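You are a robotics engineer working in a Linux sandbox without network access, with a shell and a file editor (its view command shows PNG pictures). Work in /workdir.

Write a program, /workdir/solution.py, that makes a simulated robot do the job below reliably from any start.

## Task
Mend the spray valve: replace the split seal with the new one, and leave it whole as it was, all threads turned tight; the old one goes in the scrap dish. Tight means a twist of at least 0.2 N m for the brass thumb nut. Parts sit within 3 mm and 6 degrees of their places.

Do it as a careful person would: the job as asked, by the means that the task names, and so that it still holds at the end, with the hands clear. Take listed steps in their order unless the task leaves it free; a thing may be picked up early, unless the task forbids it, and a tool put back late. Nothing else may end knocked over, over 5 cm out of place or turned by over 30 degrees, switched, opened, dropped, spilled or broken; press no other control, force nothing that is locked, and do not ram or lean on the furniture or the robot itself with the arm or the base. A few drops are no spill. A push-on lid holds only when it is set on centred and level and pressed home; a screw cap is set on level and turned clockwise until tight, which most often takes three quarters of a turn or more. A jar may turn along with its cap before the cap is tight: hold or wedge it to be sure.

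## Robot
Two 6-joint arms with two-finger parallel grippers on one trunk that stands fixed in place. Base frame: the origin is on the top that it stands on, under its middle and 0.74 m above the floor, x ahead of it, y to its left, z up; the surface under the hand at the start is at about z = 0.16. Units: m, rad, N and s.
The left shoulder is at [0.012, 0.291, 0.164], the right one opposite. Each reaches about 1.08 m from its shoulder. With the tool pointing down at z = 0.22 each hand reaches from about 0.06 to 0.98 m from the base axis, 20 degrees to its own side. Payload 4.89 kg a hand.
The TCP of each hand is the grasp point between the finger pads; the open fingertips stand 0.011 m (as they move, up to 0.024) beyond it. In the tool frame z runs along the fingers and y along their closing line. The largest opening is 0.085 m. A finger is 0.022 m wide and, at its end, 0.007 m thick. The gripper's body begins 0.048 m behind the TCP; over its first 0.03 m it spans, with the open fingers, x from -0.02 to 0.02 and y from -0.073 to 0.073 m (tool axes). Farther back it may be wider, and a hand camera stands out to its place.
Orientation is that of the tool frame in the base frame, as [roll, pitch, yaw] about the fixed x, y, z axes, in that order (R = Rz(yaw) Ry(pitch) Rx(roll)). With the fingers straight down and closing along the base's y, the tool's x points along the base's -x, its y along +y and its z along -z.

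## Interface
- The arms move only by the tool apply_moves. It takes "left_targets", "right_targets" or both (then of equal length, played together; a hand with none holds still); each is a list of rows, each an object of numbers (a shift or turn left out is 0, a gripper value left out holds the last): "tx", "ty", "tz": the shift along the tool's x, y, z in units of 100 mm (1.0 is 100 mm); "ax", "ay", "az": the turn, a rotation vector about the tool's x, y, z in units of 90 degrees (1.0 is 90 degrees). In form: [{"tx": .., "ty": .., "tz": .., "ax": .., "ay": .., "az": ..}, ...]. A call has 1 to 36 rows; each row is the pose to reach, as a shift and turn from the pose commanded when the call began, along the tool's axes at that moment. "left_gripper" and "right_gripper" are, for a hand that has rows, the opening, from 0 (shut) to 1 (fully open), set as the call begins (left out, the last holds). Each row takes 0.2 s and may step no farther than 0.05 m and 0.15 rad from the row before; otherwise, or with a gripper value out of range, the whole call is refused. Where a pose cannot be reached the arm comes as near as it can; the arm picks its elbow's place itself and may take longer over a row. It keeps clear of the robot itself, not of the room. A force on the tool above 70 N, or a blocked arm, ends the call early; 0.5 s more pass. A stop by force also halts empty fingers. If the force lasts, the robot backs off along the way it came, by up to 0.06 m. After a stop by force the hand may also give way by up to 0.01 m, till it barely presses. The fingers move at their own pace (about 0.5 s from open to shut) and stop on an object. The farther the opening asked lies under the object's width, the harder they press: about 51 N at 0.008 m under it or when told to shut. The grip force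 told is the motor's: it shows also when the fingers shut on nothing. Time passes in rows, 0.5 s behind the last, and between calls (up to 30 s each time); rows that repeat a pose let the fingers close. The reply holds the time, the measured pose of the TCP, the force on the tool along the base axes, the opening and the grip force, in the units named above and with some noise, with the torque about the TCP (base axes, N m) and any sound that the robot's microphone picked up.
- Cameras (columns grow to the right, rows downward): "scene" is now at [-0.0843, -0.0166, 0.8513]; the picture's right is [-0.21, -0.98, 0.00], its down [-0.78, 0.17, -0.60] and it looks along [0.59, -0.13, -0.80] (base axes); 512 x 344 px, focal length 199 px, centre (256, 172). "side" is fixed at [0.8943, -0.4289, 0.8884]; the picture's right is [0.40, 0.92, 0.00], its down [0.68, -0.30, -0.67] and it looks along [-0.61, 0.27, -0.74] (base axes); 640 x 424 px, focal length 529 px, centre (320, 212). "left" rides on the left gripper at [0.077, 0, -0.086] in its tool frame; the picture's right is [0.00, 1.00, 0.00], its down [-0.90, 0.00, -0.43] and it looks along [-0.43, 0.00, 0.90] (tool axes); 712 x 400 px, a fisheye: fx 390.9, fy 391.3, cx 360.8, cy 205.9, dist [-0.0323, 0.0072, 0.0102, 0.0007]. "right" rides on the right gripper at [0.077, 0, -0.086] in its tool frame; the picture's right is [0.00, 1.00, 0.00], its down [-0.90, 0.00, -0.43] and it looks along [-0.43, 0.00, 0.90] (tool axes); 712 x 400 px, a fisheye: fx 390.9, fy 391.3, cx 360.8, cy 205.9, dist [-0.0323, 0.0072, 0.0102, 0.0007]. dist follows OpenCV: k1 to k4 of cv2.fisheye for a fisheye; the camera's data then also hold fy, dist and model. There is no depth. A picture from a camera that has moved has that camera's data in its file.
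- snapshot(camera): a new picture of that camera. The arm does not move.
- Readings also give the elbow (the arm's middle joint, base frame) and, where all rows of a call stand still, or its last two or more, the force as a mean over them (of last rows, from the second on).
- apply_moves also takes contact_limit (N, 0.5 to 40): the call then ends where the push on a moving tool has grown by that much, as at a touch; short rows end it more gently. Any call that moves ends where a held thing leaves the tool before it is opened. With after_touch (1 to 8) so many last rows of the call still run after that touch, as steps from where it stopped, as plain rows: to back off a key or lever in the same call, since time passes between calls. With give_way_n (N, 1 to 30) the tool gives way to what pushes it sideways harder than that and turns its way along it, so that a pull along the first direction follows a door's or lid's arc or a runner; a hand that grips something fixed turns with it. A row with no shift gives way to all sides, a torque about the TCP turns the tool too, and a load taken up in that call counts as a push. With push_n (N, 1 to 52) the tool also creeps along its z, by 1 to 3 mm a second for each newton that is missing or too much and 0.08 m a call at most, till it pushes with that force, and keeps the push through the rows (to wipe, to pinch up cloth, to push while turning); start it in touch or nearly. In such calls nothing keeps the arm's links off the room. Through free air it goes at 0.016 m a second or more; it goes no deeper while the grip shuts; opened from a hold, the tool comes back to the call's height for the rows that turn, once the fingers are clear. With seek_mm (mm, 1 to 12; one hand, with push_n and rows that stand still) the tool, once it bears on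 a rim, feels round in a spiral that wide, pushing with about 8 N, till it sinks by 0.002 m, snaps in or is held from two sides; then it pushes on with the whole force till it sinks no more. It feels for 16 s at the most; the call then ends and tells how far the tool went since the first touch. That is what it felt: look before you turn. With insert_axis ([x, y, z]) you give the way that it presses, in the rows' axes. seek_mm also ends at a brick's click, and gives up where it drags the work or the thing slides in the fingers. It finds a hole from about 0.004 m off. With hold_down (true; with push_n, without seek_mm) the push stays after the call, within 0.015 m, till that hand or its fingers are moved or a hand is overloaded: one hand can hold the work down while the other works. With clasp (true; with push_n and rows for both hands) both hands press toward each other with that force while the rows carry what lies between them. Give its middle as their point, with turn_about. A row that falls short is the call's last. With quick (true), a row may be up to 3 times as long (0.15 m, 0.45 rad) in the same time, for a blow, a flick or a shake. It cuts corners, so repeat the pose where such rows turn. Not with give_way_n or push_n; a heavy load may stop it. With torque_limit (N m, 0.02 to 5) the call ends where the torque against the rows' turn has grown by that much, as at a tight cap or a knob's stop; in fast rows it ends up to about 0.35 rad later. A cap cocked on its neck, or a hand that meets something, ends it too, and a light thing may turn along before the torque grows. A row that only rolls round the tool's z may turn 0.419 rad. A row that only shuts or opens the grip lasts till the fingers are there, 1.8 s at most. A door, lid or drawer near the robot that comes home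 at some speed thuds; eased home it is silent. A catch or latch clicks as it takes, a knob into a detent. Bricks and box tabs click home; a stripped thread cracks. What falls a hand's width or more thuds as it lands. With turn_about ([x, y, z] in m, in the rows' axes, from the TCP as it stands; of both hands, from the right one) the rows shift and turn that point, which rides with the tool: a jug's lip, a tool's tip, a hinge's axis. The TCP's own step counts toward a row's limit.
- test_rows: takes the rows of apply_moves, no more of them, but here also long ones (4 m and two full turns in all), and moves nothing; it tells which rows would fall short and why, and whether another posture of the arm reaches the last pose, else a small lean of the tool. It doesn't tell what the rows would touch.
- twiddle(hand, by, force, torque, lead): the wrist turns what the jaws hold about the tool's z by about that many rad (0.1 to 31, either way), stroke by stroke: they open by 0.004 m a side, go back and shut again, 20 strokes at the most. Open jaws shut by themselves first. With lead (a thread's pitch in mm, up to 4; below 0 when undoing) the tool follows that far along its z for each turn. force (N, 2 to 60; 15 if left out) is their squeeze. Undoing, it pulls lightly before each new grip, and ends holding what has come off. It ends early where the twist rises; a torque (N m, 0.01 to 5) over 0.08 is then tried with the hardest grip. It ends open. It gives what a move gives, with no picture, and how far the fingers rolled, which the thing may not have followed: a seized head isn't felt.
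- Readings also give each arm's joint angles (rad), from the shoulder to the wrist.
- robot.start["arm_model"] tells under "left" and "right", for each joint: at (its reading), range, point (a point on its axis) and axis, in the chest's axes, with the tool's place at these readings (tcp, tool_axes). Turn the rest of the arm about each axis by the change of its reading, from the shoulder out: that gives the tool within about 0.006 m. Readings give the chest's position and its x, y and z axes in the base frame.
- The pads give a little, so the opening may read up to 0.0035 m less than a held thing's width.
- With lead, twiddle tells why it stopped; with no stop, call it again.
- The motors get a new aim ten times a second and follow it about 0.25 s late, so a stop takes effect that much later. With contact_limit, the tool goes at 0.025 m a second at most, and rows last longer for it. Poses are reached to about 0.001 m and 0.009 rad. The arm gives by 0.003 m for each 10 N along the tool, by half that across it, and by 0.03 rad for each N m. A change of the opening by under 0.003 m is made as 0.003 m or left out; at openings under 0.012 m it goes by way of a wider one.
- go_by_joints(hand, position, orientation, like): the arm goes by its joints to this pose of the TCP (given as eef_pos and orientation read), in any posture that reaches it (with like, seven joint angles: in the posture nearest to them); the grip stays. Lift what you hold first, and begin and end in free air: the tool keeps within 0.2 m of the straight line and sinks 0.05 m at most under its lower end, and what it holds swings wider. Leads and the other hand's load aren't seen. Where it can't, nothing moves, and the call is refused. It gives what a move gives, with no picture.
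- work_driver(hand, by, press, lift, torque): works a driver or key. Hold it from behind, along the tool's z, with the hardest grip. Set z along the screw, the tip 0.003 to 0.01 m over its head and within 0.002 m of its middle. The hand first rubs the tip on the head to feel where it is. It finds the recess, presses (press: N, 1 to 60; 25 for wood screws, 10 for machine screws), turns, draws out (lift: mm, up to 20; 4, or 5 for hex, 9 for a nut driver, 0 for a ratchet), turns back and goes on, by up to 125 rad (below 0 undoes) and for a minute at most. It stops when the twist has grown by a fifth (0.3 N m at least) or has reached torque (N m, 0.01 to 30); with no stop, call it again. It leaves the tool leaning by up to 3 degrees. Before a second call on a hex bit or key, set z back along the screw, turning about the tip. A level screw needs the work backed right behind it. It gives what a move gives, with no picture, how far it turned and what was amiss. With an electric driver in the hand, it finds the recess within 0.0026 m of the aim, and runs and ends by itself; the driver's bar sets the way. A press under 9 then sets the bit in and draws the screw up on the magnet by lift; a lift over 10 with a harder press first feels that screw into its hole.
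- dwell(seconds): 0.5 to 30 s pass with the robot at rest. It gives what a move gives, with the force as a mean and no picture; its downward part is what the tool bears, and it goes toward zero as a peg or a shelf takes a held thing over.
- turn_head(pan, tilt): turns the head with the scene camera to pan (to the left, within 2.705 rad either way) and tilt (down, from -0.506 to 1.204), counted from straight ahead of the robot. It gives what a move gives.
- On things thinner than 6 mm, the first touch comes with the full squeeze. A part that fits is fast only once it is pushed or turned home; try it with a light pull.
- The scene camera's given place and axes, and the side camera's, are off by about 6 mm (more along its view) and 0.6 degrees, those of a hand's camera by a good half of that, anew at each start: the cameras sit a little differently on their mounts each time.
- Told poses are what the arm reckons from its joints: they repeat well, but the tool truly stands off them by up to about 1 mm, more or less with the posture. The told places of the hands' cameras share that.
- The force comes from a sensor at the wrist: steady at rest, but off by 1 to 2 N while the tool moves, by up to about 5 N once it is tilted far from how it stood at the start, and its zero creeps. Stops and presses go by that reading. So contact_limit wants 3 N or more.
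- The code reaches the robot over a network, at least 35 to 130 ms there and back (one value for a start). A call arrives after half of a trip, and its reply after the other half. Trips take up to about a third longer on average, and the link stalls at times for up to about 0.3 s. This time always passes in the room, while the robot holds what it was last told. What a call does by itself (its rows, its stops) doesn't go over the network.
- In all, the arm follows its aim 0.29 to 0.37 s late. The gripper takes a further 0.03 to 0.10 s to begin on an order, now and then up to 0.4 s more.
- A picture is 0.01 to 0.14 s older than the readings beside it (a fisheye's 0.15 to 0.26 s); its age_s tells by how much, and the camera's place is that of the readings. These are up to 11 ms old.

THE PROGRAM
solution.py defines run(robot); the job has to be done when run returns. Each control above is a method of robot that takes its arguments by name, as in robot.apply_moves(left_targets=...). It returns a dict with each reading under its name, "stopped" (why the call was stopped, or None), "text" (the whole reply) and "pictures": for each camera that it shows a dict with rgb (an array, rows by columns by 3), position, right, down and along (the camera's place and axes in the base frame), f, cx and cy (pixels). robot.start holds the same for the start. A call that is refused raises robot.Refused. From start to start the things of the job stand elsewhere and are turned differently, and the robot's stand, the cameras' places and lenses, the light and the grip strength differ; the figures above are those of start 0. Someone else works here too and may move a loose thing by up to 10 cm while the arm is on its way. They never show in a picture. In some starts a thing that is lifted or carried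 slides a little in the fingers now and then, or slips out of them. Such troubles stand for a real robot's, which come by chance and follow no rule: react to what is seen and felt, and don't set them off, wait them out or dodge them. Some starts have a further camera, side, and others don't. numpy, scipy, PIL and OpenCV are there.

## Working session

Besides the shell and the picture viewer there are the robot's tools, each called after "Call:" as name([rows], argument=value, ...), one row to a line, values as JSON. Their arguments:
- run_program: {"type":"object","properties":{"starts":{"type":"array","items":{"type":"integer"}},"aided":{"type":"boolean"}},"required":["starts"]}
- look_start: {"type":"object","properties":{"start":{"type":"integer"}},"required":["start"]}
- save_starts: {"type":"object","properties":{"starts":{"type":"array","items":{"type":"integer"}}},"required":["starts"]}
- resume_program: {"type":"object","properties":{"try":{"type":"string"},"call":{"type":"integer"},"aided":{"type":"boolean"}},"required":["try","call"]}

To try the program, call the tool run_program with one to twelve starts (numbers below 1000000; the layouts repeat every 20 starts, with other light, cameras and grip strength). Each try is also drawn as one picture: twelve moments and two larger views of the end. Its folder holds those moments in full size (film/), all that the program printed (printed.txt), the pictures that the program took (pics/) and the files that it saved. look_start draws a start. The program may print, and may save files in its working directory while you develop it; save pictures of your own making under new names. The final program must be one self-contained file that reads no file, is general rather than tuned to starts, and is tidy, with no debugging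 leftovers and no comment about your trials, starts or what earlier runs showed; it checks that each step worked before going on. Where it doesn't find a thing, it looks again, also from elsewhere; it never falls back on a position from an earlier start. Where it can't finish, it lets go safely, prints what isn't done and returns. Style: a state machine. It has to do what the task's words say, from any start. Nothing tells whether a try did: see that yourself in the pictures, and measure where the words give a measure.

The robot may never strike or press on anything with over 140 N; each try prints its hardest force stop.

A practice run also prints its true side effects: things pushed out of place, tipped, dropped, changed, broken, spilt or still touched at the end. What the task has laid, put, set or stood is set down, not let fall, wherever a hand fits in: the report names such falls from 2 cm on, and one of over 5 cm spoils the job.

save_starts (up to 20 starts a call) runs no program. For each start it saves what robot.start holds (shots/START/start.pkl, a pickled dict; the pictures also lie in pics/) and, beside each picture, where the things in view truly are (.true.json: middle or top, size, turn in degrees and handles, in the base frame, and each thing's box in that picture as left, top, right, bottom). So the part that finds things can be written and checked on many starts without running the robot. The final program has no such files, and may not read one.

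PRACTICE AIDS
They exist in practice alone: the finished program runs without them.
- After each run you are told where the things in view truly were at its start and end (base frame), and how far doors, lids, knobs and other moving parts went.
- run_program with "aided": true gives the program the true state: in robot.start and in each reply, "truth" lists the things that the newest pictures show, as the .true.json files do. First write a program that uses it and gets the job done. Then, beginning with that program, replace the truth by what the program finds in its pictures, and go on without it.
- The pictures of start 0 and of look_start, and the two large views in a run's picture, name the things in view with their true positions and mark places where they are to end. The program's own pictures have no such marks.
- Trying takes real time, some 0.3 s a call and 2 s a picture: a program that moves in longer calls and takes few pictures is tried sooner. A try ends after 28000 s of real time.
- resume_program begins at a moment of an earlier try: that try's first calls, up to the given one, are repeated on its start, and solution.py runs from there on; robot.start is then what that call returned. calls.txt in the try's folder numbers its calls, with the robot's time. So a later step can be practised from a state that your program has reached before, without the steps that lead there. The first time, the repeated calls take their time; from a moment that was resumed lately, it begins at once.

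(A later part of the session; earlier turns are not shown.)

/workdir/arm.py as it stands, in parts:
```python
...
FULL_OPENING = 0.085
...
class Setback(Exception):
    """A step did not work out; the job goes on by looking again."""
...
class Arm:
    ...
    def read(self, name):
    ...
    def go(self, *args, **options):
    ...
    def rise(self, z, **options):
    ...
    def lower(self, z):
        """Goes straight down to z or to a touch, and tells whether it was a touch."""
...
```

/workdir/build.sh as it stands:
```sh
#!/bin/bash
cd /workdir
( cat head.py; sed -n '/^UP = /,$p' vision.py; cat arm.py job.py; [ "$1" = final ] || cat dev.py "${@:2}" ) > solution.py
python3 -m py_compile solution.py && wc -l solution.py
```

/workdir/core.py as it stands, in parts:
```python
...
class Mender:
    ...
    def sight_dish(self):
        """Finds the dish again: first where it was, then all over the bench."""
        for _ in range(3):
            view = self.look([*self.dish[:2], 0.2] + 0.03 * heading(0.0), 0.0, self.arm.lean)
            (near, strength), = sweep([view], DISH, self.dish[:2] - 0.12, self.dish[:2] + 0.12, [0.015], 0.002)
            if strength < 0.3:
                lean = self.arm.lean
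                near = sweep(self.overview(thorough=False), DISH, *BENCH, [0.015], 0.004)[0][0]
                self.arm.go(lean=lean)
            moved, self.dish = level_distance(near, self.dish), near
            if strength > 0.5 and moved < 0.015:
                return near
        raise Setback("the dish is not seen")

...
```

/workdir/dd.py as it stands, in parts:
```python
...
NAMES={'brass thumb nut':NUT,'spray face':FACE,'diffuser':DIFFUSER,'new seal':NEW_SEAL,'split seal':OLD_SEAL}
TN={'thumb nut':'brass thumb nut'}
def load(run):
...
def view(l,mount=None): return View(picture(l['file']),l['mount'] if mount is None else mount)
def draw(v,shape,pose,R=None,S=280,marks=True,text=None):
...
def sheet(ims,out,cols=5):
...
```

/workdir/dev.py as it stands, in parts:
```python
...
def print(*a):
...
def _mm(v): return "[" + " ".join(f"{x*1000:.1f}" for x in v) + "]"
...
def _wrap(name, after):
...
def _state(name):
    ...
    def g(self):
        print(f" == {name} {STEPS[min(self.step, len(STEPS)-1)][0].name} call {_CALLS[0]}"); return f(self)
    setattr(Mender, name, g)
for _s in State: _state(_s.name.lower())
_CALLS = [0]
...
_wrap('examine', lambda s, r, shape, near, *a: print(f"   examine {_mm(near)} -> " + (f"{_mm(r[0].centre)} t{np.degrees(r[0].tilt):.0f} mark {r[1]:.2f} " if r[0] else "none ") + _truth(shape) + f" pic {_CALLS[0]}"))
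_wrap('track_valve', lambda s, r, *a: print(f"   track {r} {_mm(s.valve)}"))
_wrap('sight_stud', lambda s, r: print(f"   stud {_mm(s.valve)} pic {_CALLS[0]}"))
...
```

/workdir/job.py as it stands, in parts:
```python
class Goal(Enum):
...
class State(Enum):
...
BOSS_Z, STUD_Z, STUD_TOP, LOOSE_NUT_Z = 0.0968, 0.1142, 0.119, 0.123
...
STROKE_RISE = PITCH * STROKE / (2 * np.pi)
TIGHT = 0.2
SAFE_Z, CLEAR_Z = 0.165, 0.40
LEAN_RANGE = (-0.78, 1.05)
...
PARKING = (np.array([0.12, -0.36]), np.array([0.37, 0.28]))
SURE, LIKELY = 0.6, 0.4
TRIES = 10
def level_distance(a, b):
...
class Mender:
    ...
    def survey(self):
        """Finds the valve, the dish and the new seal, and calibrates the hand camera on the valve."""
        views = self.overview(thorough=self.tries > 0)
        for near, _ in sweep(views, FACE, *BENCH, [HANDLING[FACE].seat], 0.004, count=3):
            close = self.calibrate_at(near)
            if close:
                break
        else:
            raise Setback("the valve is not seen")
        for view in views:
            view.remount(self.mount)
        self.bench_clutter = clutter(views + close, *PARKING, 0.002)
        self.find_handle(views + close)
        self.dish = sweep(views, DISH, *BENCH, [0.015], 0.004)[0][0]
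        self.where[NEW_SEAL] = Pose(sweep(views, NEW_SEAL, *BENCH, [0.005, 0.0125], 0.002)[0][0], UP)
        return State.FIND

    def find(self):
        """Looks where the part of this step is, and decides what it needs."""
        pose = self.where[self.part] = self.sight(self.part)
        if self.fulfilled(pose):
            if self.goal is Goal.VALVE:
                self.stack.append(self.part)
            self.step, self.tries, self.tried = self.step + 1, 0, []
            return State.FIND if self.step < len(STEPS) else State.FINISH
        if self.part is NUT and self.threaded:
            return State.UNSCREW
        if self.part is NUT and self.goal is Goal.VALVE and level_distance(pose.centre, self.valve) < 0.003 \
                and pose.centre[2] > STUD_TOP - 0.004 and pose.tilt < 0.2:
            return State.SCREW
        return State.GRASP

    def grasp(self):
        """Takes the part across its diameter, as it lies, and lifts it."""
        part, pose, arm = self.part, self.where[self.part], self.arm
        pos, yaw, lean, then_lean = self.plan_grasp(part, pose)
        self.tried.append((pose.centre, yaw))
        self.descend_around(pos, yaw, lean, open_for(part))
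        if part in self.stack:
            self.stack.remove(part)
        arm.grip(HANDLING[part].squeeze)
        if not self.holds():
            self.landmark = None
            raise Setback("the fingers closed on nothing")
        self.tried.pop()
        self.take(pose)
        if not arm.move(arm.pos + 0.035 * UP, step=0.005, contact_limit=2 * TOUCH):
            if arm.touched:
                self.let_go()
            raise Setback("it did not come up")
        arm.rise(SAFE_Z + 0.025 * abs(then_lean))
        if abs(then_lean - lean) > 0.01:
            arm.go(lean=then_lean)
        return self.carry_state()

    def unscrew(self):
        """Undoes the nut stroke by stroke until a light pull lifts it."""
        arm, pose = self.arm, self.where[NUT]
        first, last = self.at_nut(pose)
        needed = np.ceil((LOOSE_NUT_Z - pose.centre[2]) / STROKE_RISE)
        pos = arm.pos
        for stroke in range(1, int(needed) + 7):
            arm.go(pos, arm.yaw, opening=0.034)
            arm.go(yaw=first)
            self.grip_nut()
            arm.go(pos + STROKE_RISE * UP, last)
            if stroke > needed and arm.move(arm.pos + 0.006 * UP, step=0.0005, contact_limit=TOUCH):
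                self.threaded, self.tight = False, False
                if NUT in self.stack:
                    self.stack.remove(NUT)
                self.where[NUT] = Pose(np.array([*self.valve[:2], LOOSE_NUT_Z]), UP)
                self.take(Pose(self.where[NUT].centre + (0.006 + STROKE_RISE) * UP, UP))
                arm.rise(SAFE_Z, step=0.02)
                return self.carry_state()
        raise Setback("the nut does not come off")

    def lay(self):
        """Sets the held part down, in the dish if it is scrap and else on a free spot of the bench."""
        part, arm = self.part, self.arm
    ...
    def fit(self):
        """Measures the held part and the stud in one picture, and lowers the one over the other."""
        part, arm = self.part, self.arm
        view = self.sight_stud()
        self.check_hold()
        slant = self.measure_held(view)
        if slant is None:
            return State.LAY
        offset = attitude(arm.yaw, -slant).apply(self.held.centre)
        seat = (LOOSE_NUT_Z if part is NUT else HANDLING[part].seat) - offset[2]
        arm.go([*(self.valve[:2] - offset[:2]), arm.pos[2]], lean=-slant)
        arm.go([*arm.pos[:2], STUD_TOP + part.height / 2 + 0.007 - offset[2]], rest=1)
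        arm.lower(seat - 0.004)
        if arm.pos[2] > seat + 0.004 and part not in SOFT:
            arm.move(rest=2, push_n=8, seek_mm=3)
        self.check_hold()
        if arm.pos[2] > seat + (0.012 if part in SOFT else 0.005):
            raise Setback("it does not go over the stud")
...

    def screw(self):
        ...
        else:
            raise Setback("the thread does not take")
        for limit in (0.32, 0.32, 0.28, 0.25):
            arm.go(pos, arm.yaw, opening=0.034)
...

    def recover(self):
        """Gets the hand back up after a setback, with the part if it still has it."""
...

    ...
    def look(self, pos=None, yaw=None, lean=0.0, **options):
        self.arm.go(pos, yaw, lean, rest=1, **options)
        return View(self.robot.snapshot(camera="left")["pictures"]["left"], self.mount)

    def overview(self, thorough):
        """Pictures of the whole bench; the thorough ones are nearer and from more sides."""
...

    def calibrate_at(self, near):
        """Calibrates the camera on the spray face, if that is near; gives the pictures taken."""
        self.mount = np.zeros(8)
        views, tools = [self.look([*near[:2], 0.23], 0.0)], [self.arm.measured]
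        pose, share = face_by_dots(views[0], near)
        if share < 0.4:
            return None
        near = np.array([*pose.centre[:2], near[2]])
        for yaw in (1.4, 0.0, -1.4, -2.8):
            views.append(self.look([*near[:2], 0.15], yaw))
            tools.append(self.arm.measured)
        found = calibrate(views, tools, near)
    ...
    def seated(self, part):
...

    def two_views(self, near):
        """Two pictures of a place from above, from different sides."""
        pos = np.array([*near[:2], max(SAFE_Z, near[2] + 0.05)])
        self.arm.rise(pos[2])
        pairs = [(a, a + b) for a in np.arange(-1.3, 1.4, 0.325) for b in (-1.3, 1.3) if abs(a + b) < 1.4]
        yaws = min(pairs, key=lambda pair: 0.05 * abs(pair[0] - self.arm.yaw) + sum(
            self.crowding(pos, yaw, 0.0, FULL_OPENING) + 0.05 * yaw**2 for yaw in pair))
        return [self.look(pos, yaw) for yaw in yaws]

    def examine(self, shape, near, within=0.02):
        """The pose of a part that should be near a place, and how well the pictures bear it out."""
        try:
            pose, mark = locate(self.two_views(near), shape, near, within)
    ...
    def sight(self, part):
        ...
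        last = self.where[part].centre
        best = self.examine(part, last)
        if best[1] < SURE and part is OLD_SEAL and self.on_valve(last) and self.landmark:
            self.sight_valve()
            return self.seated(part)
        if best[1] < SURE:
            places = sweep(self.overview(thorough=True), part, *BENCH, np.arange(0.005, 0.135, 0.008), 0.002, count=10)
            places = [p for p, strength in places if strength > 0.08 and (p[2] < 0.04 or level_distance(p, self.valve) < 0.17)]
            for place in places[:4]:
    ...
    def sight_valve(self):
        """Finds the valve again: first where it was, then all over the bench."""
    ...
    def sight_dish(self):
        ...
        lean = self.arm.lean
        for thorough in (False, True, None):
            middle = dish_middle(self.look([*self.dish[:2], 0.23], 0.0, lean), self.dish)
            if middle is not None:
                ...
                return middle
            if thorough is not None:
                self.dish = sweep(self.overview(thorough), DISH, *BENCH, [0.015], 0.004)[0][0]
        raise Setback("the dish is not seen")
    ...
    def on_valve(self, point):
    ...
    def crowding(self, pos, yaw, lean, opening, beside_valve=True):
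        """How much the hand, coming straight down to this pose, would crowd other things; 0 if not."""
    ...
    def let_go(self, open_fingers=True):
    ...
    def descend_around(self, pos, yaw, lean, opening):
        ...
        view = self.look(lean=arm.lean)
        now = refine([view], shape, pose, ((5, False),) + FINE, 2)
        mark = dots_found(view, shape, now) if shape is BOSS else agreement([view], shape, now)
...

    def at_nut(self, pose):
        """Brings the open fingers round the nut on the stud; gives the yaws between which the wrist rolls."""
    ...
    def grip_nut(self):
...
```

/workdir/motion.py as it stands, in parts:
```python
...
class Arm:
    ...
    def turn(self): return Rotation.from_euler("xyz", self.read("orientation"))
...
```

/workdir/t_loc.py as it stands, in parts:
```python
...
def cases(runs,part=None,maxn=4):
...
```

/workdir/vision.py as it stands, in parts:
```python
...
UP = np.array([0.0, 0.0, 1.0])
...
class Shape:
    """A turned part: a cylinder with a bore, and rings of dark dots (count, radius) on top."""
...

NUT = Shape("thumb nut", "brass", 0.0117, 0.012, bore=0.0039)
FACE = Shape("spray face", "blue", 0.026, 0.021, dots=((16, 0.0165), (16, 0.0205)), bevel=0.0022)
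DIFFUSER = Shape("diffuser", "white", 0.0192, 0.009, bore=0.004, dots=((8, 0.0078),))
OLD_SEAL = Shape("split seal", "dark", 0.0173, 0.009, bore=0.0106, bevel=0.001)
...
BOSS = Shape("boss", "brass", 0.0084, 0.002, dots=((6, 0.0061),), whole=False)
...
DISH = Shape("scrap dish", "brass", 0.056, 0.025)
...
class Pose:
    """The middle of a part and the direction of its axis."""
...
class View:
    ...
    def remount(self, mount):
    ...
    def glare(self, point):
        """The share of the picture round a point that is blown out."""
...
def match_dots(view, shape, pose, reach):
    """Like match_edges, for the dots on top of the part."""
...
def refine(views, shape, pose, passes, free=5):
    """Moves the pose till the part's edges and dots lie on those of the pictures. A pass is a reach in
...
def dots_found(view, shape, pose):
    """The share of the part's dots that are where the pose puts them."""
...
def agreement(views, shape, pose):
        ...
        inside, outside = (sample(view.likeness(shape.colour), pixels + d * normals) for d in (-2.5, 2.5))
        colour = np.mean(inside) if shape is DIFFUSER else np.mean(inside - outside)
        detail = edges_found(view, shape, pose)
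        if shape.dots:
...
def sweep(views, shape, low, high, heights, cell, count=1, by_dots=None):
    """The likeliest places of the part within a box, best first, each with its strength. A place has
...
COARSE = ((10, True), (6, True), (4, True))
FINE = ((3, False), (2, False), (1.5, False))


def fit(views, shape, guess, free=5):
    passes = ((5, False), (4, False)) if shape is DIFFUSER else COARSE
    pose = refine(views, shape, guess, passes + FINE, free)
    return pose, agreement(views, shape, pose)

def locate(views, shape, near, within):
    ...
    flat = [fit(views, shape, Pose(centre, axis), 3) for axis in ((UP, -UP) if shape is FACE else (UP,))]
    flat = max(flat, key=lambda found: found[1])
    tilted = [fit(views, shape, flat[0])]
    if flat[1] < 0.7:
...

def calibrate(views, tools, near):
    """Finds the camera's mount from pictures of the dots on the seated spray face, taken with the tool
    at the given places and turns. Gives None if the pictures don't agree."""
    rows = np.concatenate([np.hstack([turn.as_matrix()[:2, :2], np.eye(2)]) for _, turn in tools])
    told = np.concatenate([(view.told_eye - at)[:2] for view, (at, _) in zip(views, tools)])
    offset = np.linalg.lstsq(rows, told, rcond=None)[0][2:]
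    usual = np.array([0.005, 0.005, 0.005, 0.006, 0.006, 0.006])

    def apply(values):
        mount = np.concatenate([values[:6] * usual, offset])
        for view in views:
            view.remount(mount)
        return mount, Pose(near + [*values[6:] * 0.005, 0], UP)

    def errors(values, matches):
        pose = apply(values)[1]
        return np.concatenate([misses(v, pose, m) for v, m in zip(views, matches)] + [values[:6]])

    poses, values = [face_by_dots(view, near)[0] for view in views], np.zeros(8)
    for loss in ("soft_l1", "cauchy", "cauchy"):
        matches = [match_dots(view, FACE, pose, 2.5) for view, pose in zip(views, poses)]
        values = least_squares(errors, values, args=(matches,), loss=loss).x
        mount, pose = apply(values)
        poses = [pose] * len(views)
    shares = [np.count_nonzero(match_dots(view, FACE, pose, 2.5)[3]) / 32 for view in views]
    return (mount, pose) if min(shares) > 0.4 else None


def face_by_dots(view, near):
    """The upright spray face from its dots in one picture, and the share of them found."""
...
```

View /workdir/v/a.png

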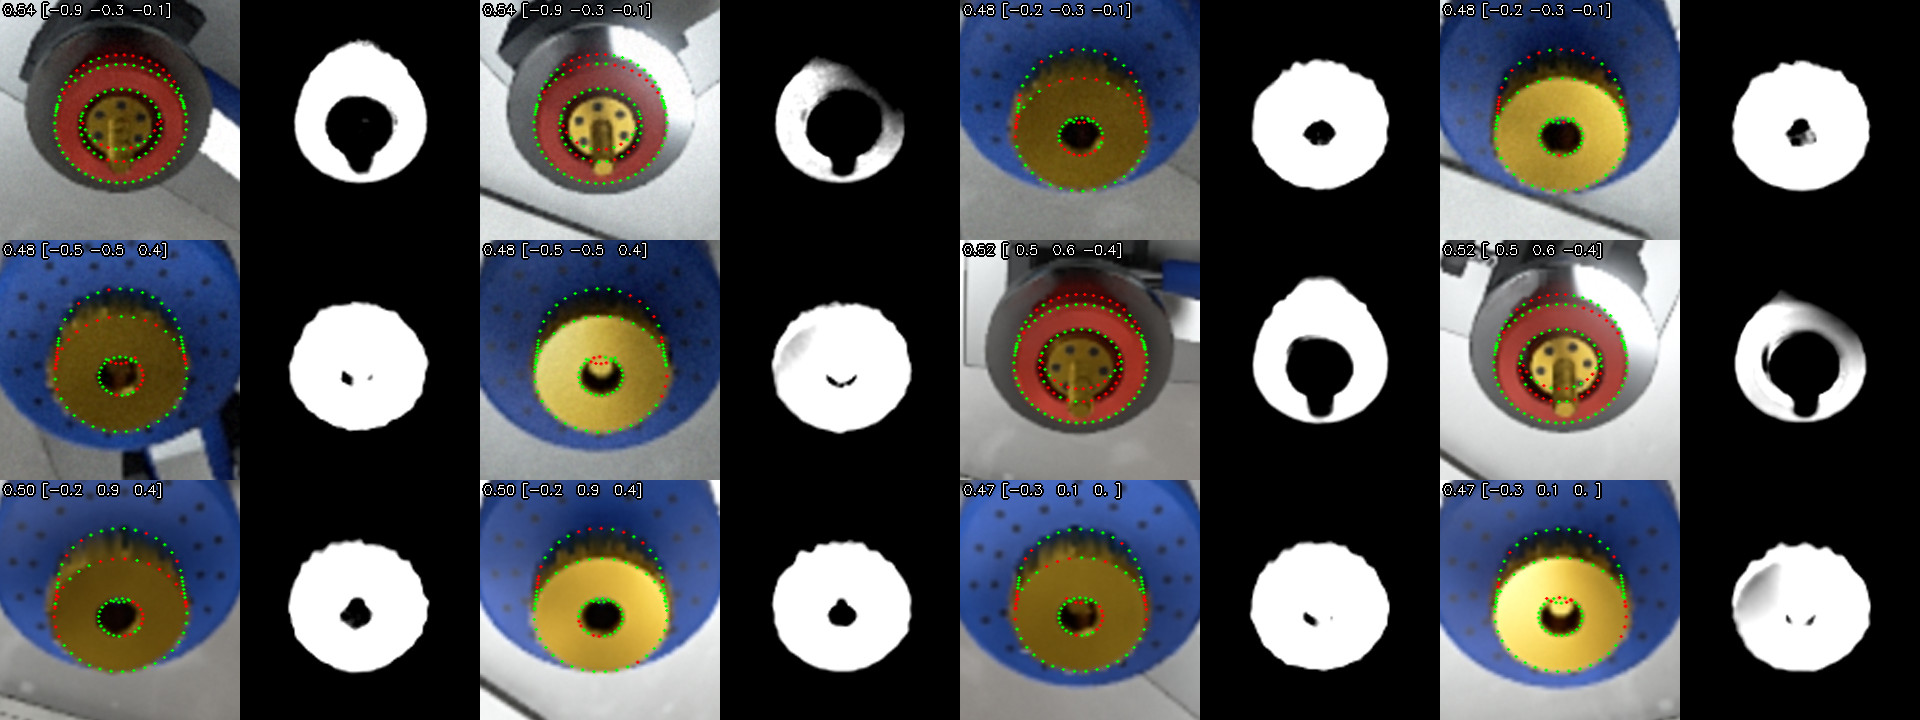

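```bash
cd /workdir; python3 - <<'E'
from t_loc import *
C=[([view(a),view(b)],np.array(T['centre'])) for run,a,b,shape,T in cases(['014_start0','014_start8','014_start15'],'thumb nut',maxn=3)]
print(len(C))
for R,B,H,bev in ((.0117,.0039,.012,0),(.0117,.0035,.012,0),(.0117,.0032,.012,0),(.012,.0035,.012,0),(.0122,.0035,.012,0),(.012,.0035,.012,.001),(.0122,.0033,.012,.001)):
    sh=Shape('n','brass',R,H,bore=B,bevel=bev); out=[]
    for V,c in C:
        p,s=fit(V,sh,Pose(c,UP),3); out.append((s,*(p.centre-c)*1e3))
    out=np.array(out); print(R,B,bev,np.round(out[:,0],2),np.round(out[:,1:].mean(0),2),np.round(out[:,1:].std(0),2))
E
```

```text
20
0.0117 0.0039 0 [0.34 0.74 0.34 0.48 0.45 0.48 0.48 0.51 0.42 0.5  0.44 0.52 0.4  0.37
 0.5  0.52 0.45 0.47 0.5  0.52] [-0.34 -0.11 -0.41] [0.39 0.47 1.29]
0.0117 0.0035 0 [0.37 0.76 0.33 0.52 0.51 0.47 0.49 0.51 0.4  0.52 0.47 0.55 0.41 0.39
 0.52 0.55 0.47 0.5  0.54 0.56] [-0.33 -0.22 -0.22] [0.6  0.46 0.89]
0.0117 0.0032 0 [0.35 0.75 0.32 0.48 0.5  0.44 0.47 0.49 0.39 0.46 0.45 0.54 0.39 0.4
 0.52 0.55 0.49 0.48 0.51 0.55] [-0.42 -0.21  0.1 ] [0.64 0.5  0.87]
0.012 0.0035 0 [0.38 0.77 0.38 0.58 0.56 0.56 0.53 0.57 0.44 0.53 0.49 0.54 0.43 0.45
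 0.61 0.6  0.52 0.59 0.58 0.62] [-0.1  -0.2  -0.54] [0.61 0.46 0.76]
0.0122 0.0035 0 [0.38 0.77 0.35 0.54 0.56 0.58 0.54 0.58 0.47 0.54 0.51 0.56 0.43 0.44
 0.59 0.58 0.52 0.62 0.59 0.61] [ 0.05 -0.17 -0.78] [0.6  0.46 0.7 ]
0.012 0.0035 0.001 [0.38 0.8  0.39 0.54 0.5  0.51 0.45 0.49 0.43 0.53 0.48 0.53 0.44 0.44
 0.57 0.57 0.54 0.5  0.52 0.56] [-0.08 -0.25  0.27] [0.66 0.47 0.88]
0.0122 0.0033 0.001 [0.37 0.77 0.35 0.52 0.49 0.52 0.43 0.5  0.46 0.53 0.5  0.53 0.42 0.46
 0.58 0.52 0.51 0.51 0.51 0.57] [-0.05 -0.2   0.12] [0.67 0.51 1.  ]
```

```bash
cd /workdir; python3 - <<'E'
s=open('vision.py').read()
s=s.replace('NUT = Shape("thumb nut", "brass", 0.0117, 0.012, bore=0.0039)','NUT = Shape("thumb nut", "brass", 0.0121, 0.012, bore=0.0035)')
s=s.replace('''    flat = max(flat, key=lambda found: found[1])
''','''    flat += [fit(views, shape, Pose(start, UP), 3, NEARBY) for start in (near, centre - UP * shape.height / 3)]
    flat = max(flat, key=lambda found: found[1])
''')
s=s.replace('''FINE = (''','''NEARBY = ((5, False), (4, False))
FINE = (''')
s=s.replace('''def fit(views, shape, guess, free=5):
    passes = ((5, False), (4, False)) if shape is DIFFUSER else COARSE
    pose = refine(views, shape, guess, passes + FINE, free)
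''','''def fit(views, shape, guess, free=5, first=COARSE):
    pose = refine(views, shape, guess, (NEARBY if shape is DIFFUSER else first) + FINE, free)
''')
a=s.index('def calibrate('); b=s.index('def face_by_dots')
s=s[:a]+'''def calibrate(views, tools, near):
    """Finds the camera's mount from the dots on the seated spray face: three pictures from far and three
    from near, with the tool at the given places and turns. Gives None if they don't agree."""
    rows = np.concatenate([np.hstack([turn.as_matrix()[:2, :2], np.eye(2)]) for _, turn in tools])
    told = np.concatenate([(view.told_eye - at)[:2] for view, (at, _) in zip(views, tools)])
    offset = np.linalg.lstsq(rows, told, rcond=None)[0][2:]
    usual = np.array([0.005, 0.005, 0.005, 0.006, 0.006, 0.006])

    def apply(values):
        mount = np.concatenate([values[:6] * usual, offset])
        for view in views:
            view.remount(mount)
        return mount, [Pose(near + [*shift * 0.005, 0], UP) for shift in (values[6:8], values[8:]) for _ in range(3)]

    def errors(values, matches):
        return np.concatenate([*map(misses, views, apply(values)[1], matches), values])

    poses, values = [face_by_dots(view, near)[0] for view in views], np.zeros(10)
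    for loss in ("soft_l1", "cauchy", "cauchy"):
        matches = [match_dots(view, FACE, pose, 2.0) for view, pose in zip(views, poses)]
        values = least_squares(errors, values, args=(matches,), loss=loss).x
        mount, poses = apply(values)
    shares = np.reshape([dots_found(view, FACE, pose) for view, pose in zip(views, poses)], (2, 3))
    return (mount, poses[-1]) if np.median(shares, axis=1).min() > 0.4 else None


'''+s[b:]
open('vision.py','w').write(s)

s=open('job.py').read()
s=s.replace("self.overview(thorough=self.tries > 0)","self.overview()").replace("self.overview(thorough=True)","self.overview()")
a=s.index('    def overview('); b=s.index('    def calibrate_at')
s=s[:a]+'''    def overview(self):
        """Pictures of the whole bench, each part of it from several sides."""
        places = [([0.33, y, 0.25], 0.6) for y in (0.27, 0.07, -0.13, -0.33)]
        places += [([0.33, y, 0.25], 0.1) for y in (-0.33, -0.13, 0.07, 0.27)]
        self.arm.rise(0.25)
        return [self.look(pos, 0.0, lean) for pos, lean in places]

'''+s[b:]
s=s.replace('''        for thorough in (False, True, None):
            middle''','''        for _ in range(3):
            middle''').replace('''            if thorough is not None:
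                self.dish = sweep(self.overview(thorough), DISH''','''            self.dish = sweep(self.overview(), DISH''')
s=s.replace('''        views, tools = [self.look([*near[:2], 0.23], 0.0)], [self.arm.measured]
        pose, share = face_by_dots(views[0], near)
        if share < 0.4:
            return None
        near = np.array([*pose.centre[:2], near[2]])
        for yaw in (1.4, 0.0, -1.4, -2.8):
            views.append(self.look([*near[:2], 0.15], yaw))
''','''        pose, share = face_by_dots(self.look([*near[:2], 0.21], 0.0), near)
        if share < 0.4:
            return None
        near, views, tools = np.array([*pose.centre[:2], near[2]]), [], []
        for z, yaw in zip((0.25, 0.25, 0.25, 0.15, 0.15, 0.15), (1.4, -0.7, -2.8, -2.8, -0.7, 1.4)):
            views.append(self.look([*near[:2], z], yaw))
''')
s=s.replace("self.arm.go(pos, yaw, lean, rest=1, **options)","self.arm.go(pos, yaw, lean, rest=2, **options)")
a=s.index('    def two_views('); b=s.index('    def examine')
s=s[:a]+'''    def two_views(self, near):
        """Two pictures of a place from above, from different sides and with as little glare as can be had."""
        pos, views = np.array([*near[:2], max(SAFE_Z, near[2] + 0.05)]), []
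        self.arm.rise(pos[2])
        for yaw in sorted((-0.65, 0.65, 1.6, -1.95), key=lambda y: abs(y) + 0.1 * abs(y - self.arm.yaw)):
            if len(views) >= 2 and views[1].glare(near) < 0.3:
                break
            if self.crowding(pos, yaw, 0.0, FULL_OPENING) == 0 or abs(yaw) < 1:
                views = sorted([*views, self.look(pos, yaw)], key=lambda view: view.glare(near))
        return views[:2]

'''+s[b:]
s=s.replace('''        best = self.examine(part, last)
        if best[1] < SURE and part is OLD_SEAL and self.on_valve(last) and self.landmark:
            self.sight_valve()
            return self.seated(part)
        if best[1] < SURE:
''','''        best = self.examine(part, last)
        sure = best[1] >= SURE or best[1] >= LIKELY and level_distance(best[0].centre, last) < 0.005
        if not sure and part is OLD_SEAL and self.on_valve(last) and self.landmark:
            self.sight_valve()
            return self.seated(part)
        if not sure:
''')
s=s.replace("SURE, LIKELY = 0.6, 0.4","SURE, LIKELY = 0.6, 0.35")
s=s.replace('''        arm.lower(seat - 0.004)
        if arm.pos[2] > seat''','''        if not arm.lower(seat - 0.005):
            raise Setback("the valve is not under it")
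        if arm.pos[2] > seat''')
a=s.index('        now = refine([view], shape, pose, ((5, False),)'); b=s.index('    def at_nut')
s=s[:a]+'''        now, mark = max((fit([view], shape, pose, 2, first) for first in (NEARBY, COARSE)), key=lambda found: found[1])
        if mark < 0.25 or level_distance(now.centre, pose.centre) > 0.004:
            self.tried = self.tried[:-1]
            raise Setback("it has been moved")

'''+s[b:]
a=s.index('        for limit in (0.32'); b=s.index('    def recover')
s=s[:a]+'''        arm.go(pos, arm.yaw, opening=0.034)
        arm.go(yaw=first, rest=2)
        zero, twists = arm.read("wrist_torque")[2], []
        self.grip_nut()
        while max(twists, default=0) < FIRM and sum(twist > TIGHT for twist in twists) < 10 and arm.yaw > last:
            arm.go(yaw=arm.yaw - 0.08, rest=1)
            twists.append(arm.read("wrist_torque")[2] - zero)
        print(f"twists {np.round(twists, 2)}")
        self.tight = max(twists) > 1.25 * TIGHT
        self.where[NUT] = self.seated(NUT)
        if not self.tight:
            raise Setback("the nut does not get tight")
        self.let_go()
        return State.FIND

'''+s[b:]
s=s.replace("TIGHT = 0.2\n","TIGHT, FIRM = 0.2, 0.34\n")
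s=s.replace('''        if self.part is NUT and self.threaded:
            return State.UNSCREW
        if self.part is NUT and self.goal is Goal.VALVE and level_distance(pose.centre, self.valve) < 0.003 \\
                and pose.centre[2] > STUD_TOP - 0.004 and pose.tilt < 0.2:
            return State.SCREW
        return State.GRASP
''','''        on_stud = level_distance(pose.centre, self.valve) < 0.004 and pose.centre[2] > 0.11
        if self.part is not NUT or not on_stud:
            return State.GRASP
        if self.goal is Goal.VALVE and (not self.threaded or pose.centre[2] < STUD_TOP + 0.001):
            return State.SCREW
        return State.UNSCREW if self.threaded else State.GRASP
''')
open('job.py','w').write(s)
s=open('vision.py').read()
s=s.replace('''        colour = np.mean(inside) if shape is DIFFUSER else np.mean(inside - outside)
''','''        colour = np.mean(inside) if shape in (DIFFUSER, BOSS) else np.mean(inside - outside)
''')
open('vision.py','w').write(s)
s=open('dev.py').read()
s=s.replace('''_wrap('track_valve\'''','''_fit = fit
def fit(views, shape, *a):
    r = _fit(views, shape, *a)
    import sys
    if sys._getframe(2).f_code.co_name == 'max' or sys._getframe(2).f_code.co_name == 'descend_around': print(f"   close {shape.name} {_mm(r[0].centre - a[0].centre)} mark {r[1]:.2f}")
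    return r
_wrap('track_valve\'''')
open('dev.py','w').write(s)
E
cat > t_close.py <<'E'
from dd import *
import sys
for run in sys.argv[1:]:
    seen={}
    for l in load(run):
        if 'descend_around' not in l['tag']: continue
        name=TN.get(l['part'],l['part']); T=l['truth'].get(name)
        v=view(l); shape=NAMES[name]
        if not T: print(run,l['call'],name,'no truth'); continue
        c=np.array(T['centre'])
        if name=='split seal' and c[2]>.08: shape=BOSS; c[2]=.0968
        if 'at_nut' in l['tag'] and l['call']<100: shape=FACE; c[2]=.1005
        k=(name,round(c[2],2)); seen[k]=seen.get(k,0)+1
        if seen[k]>2: continue
        r=[fit([v],shape,Pose(c+[.001,.001,-.001],UP),2,f) for f in (NEARBY,COARSE)]
        print(run[4:],l['call'],shape.name,c[2],[(np.round((p.centre-c)[:2]*1e3,1),round(s,2)) for p,s in r])
E
python3 t_close.py 014_start0 014_start8 014_start15;  python3 t_loc.py 014_start0 | grep thumb; ./build.sh dev
```

```text
start0 53 spray face 0.1005 [(array([ 0.4, -0.5]), 0.56), (array([ 0.4, -0.5]), 0.56)]
start0 130 spray face 0.101 [(array([ 0.4, -0.3]), 0.8), (array([ 0.4, -0.3]), 0.8)]
start0 154 diffuser 0.104 [(array([-0.1, -0.5]), 0.49), (array([-0.1, -0.5]), 0.49)]
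start0 178 boss 0.0968 [(array([ 0.7, -0.4]), 0.56), (array([ 0.7, -0.5]), 0.69)]
start0 205 new seal 0.013 [(array([0.3, 0.2]), 0.74), (array([0.3, 0.2]), 0.74)]
start0 269 diffuser 0.005 [(array([0.7, 0.3]), 0.77), (array([0.7, 0.3]), 0.77)]
start0 296 spray face 0.018 [(array([ 1.2, -0. ]), 0.5), (array([ 1.2, -0. ]), 0.5)]
start0 345 thumb nut 0.006 [(array([ 0.6, -0.2]), 0.57), (array([ 0.6, -0.2]), 0.58)]
start0 403 thumb nut 0.123 [(array([ 0.1, -0.4]), 0.48), (array([ 0.1, -0.4]), 0.48)]
start0 497 thumb nut 0.117 [(array([ 0.7, -0.5]), 0.49), (array([ 1.7, -0.8]), 0.27)]
start8 53 spray face 0.1005 [(array([ 0.5, -0.1]), 0.53), (array([ 0.5, -0.1]), 0.53)]
start8 145 spray face 0.101 [(array([0.6, 0.2]), 0.53), (array([0.6, 0.2]), 0.53)]
start8 169 diffuser 0.104 [(array([-0.2,  0.3]), 0.41), (array([-0.2,  0.3]), 0.41)]
start8 193 boss 0.0968 [(array([0.5, 0.2]), 0.71), (array([0.5, 0.2]), 0.71)]
start8 221 new seal 0.013 [(array([-0.5, -0.1]), 0.8), (array([-0.5, -0.1]), 0.8)]
start8 285 diffuser 0.005 [(array([-0.1, -0.2]), 0.75), (array([-0.1, -0.2]), 0.75)]
start8 298 diffuser 0.005 [(array([-0.3, -0.1]), 0.67), (array([-0.3, -0.1]), 0.67)]
start15 53 spray face 0.1005 [(array([0.9, 0.3]), 0.58), (array([0.9, 0.3]), 0.58)]
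start15 145 spray face 0.101 [(array([1.1, 0.6]), 0.74), (array([1.1, 0.6]), 0.74)]
start15 169 diffuser 0.104 [(array([1. , 0.6]), 0.31), (array([1. , 0.6]), 0.31)]
start15 193 boss 0.0968 [(array([1.3, 0.8]), 0.69), (array([1.3, 0.6]), 0.43)]
start15 220 new seal 0.01 [(array([ 0.2, -0.1]), 0.21), (array([1.2, 3.6]), 0.15)]
start15 239 new seal 0.005 [(array([ 1. , -0.3]), 0.55), (array([ 1. , -0.3]), 0.55)]
start15 303 diffuser 0.013 [(array([0.7, 0.5]), 0.8), (array([0.7, 0.5]), 0.8)]
start15 330 spray face 0.01 [(array([0.5, 1.1]), 0.34), (array([0.5, 1.1]), 0.32)]
start15 365 spray face 0.01 [(array([ 1.1, -0.7]), 0.31), (array([ 1.1, -0.7]), 0.31)]
start15 429 thumb nut 0.006 [(array([0.9, 0. ]), 0.6), (array([0.9, 0. ]), 0.6)]
start15 487 thumb nut 0.123 [(array([0.7, 0.4]), 0.59), (array([0.8, 0.4]), 0.62)]
start15 581 thumb nut 0.117 [(array([ 1.3, -0. ]), 0.54), (array([ 1.3, -0. ]), 0.54)]
start0 97 thumb nu 0.006 [ 0.1 -1.  -0.3] tilt 0 0 mark 0.39 glare [0.0, 0.45] 1.9s
start0 119 thumb nu 0.006 [-0.6 -0.8  1.2] tilt 0 0 mark 0.8 glare [0.05, 0.0] 0.4s
start0 361 thumb nu 0.123 [-0.1 -0.7 -0.9] tilt 0 0 mark 0.58 glare [0.0, 0.0] 2.0s
start0 383 thumb nu 0.123 [ 0.  -0.6 -0.4] tilt 0 0 mark 0.57 glare [0.0, 0.0] 1.9s
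start0 455 thumb nu 0.117 [ 0.4 -0.5 -0.9] tilt 0 0 mark 0.58 glare [0.0, 0.0] 2.0s
start0 477 thumb nu 0.117 [ 0.7 -0.4 -0.7] tilt 0 0 mark 0.54 glare [0.0, 0.0] 2.1s
1200 solution.py
```

```bash
cd /workdir; python3 - <<'E'
from dd import *
ims=[]
for run,calls in (('014_start15',(169,220,365,239)),('014_start8',(169,145)),('014_start0',(154,296))):
  for l in load(run):
    if l['call'] in calls:
        name=TN.get(l['part'],l['part']); T=l['truth'].get(name); v=view(l); shape=NAMES[name]; c=np.array(T['centre'])
        p,s=fit([v],shape,Pose(c,UP),2,NEARBY); ims.append(draw(v,shape,p,S=400,text=f"{l['call']} {s:.2f}"))
sheet(ims,'v/a.png',4)
E
sed -i 's/if mark < 0.25 or level_distance(now/if mark < 0.15 or level_distance(now/' job.py; ./build.sh dev
```

```text
1200 solution.py
```

View /workdir/v/a.png

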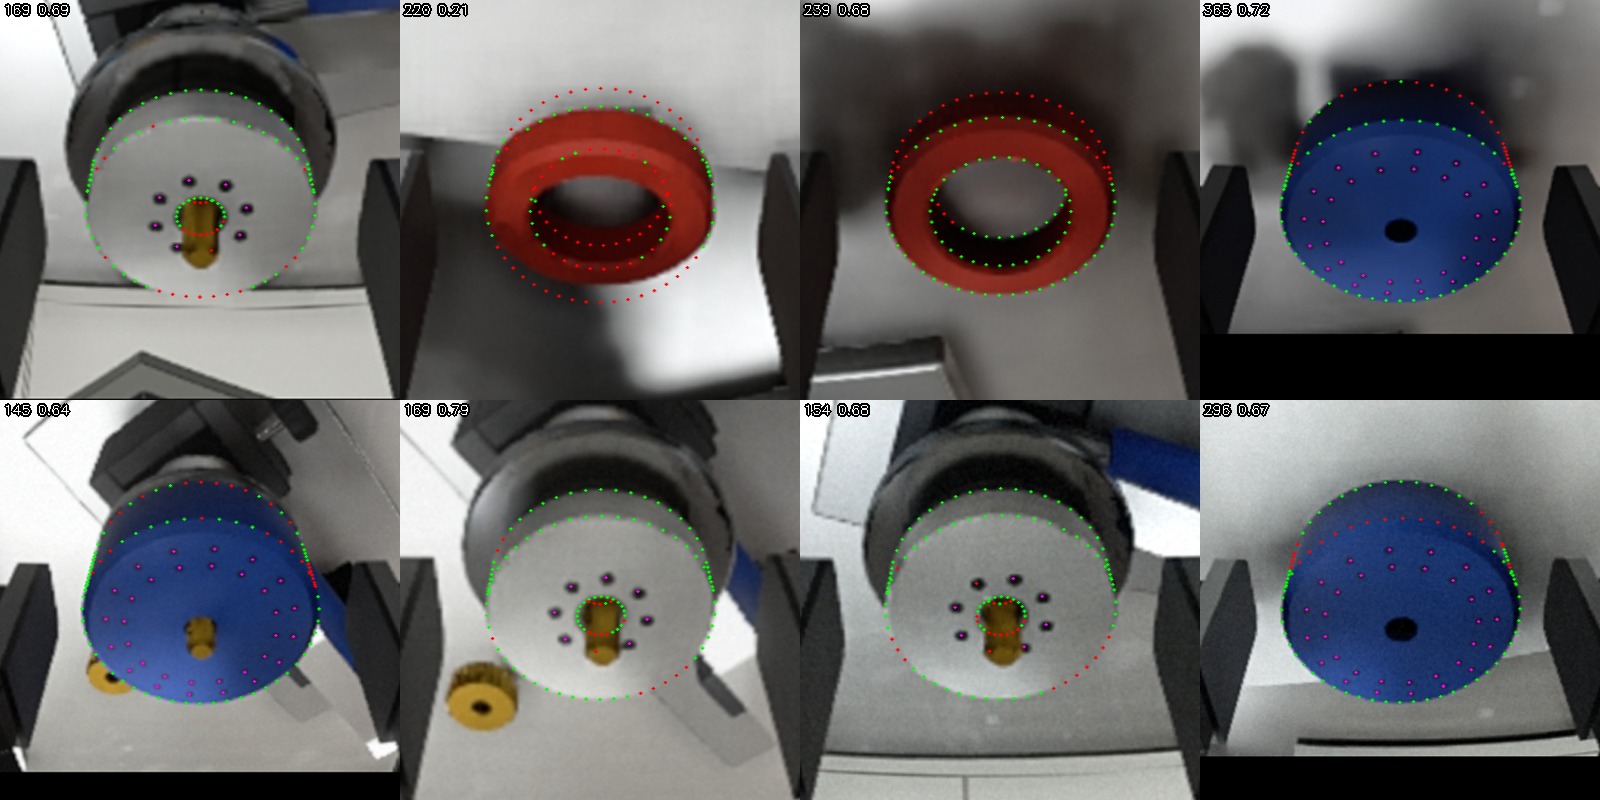

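```bash
cd /workdir; sed -i 's/fit(\[view\], shape, pose, 2, first)/fit([view], shape, pose, 3, first)/' job.py; python3 - <<'E'
s=open('dev.py').read()
s=s.replace('''call {_CALLS[0]}"); return f(self)''','''call {_CALLS[0]}")
        if self.arm.reply['t'] > 1150: raise RuntimeError('too long')
        return f(self)''')
open('dev.py','w').write(s)
E
./build.sh dev
```

```text
1202 solution.py
```

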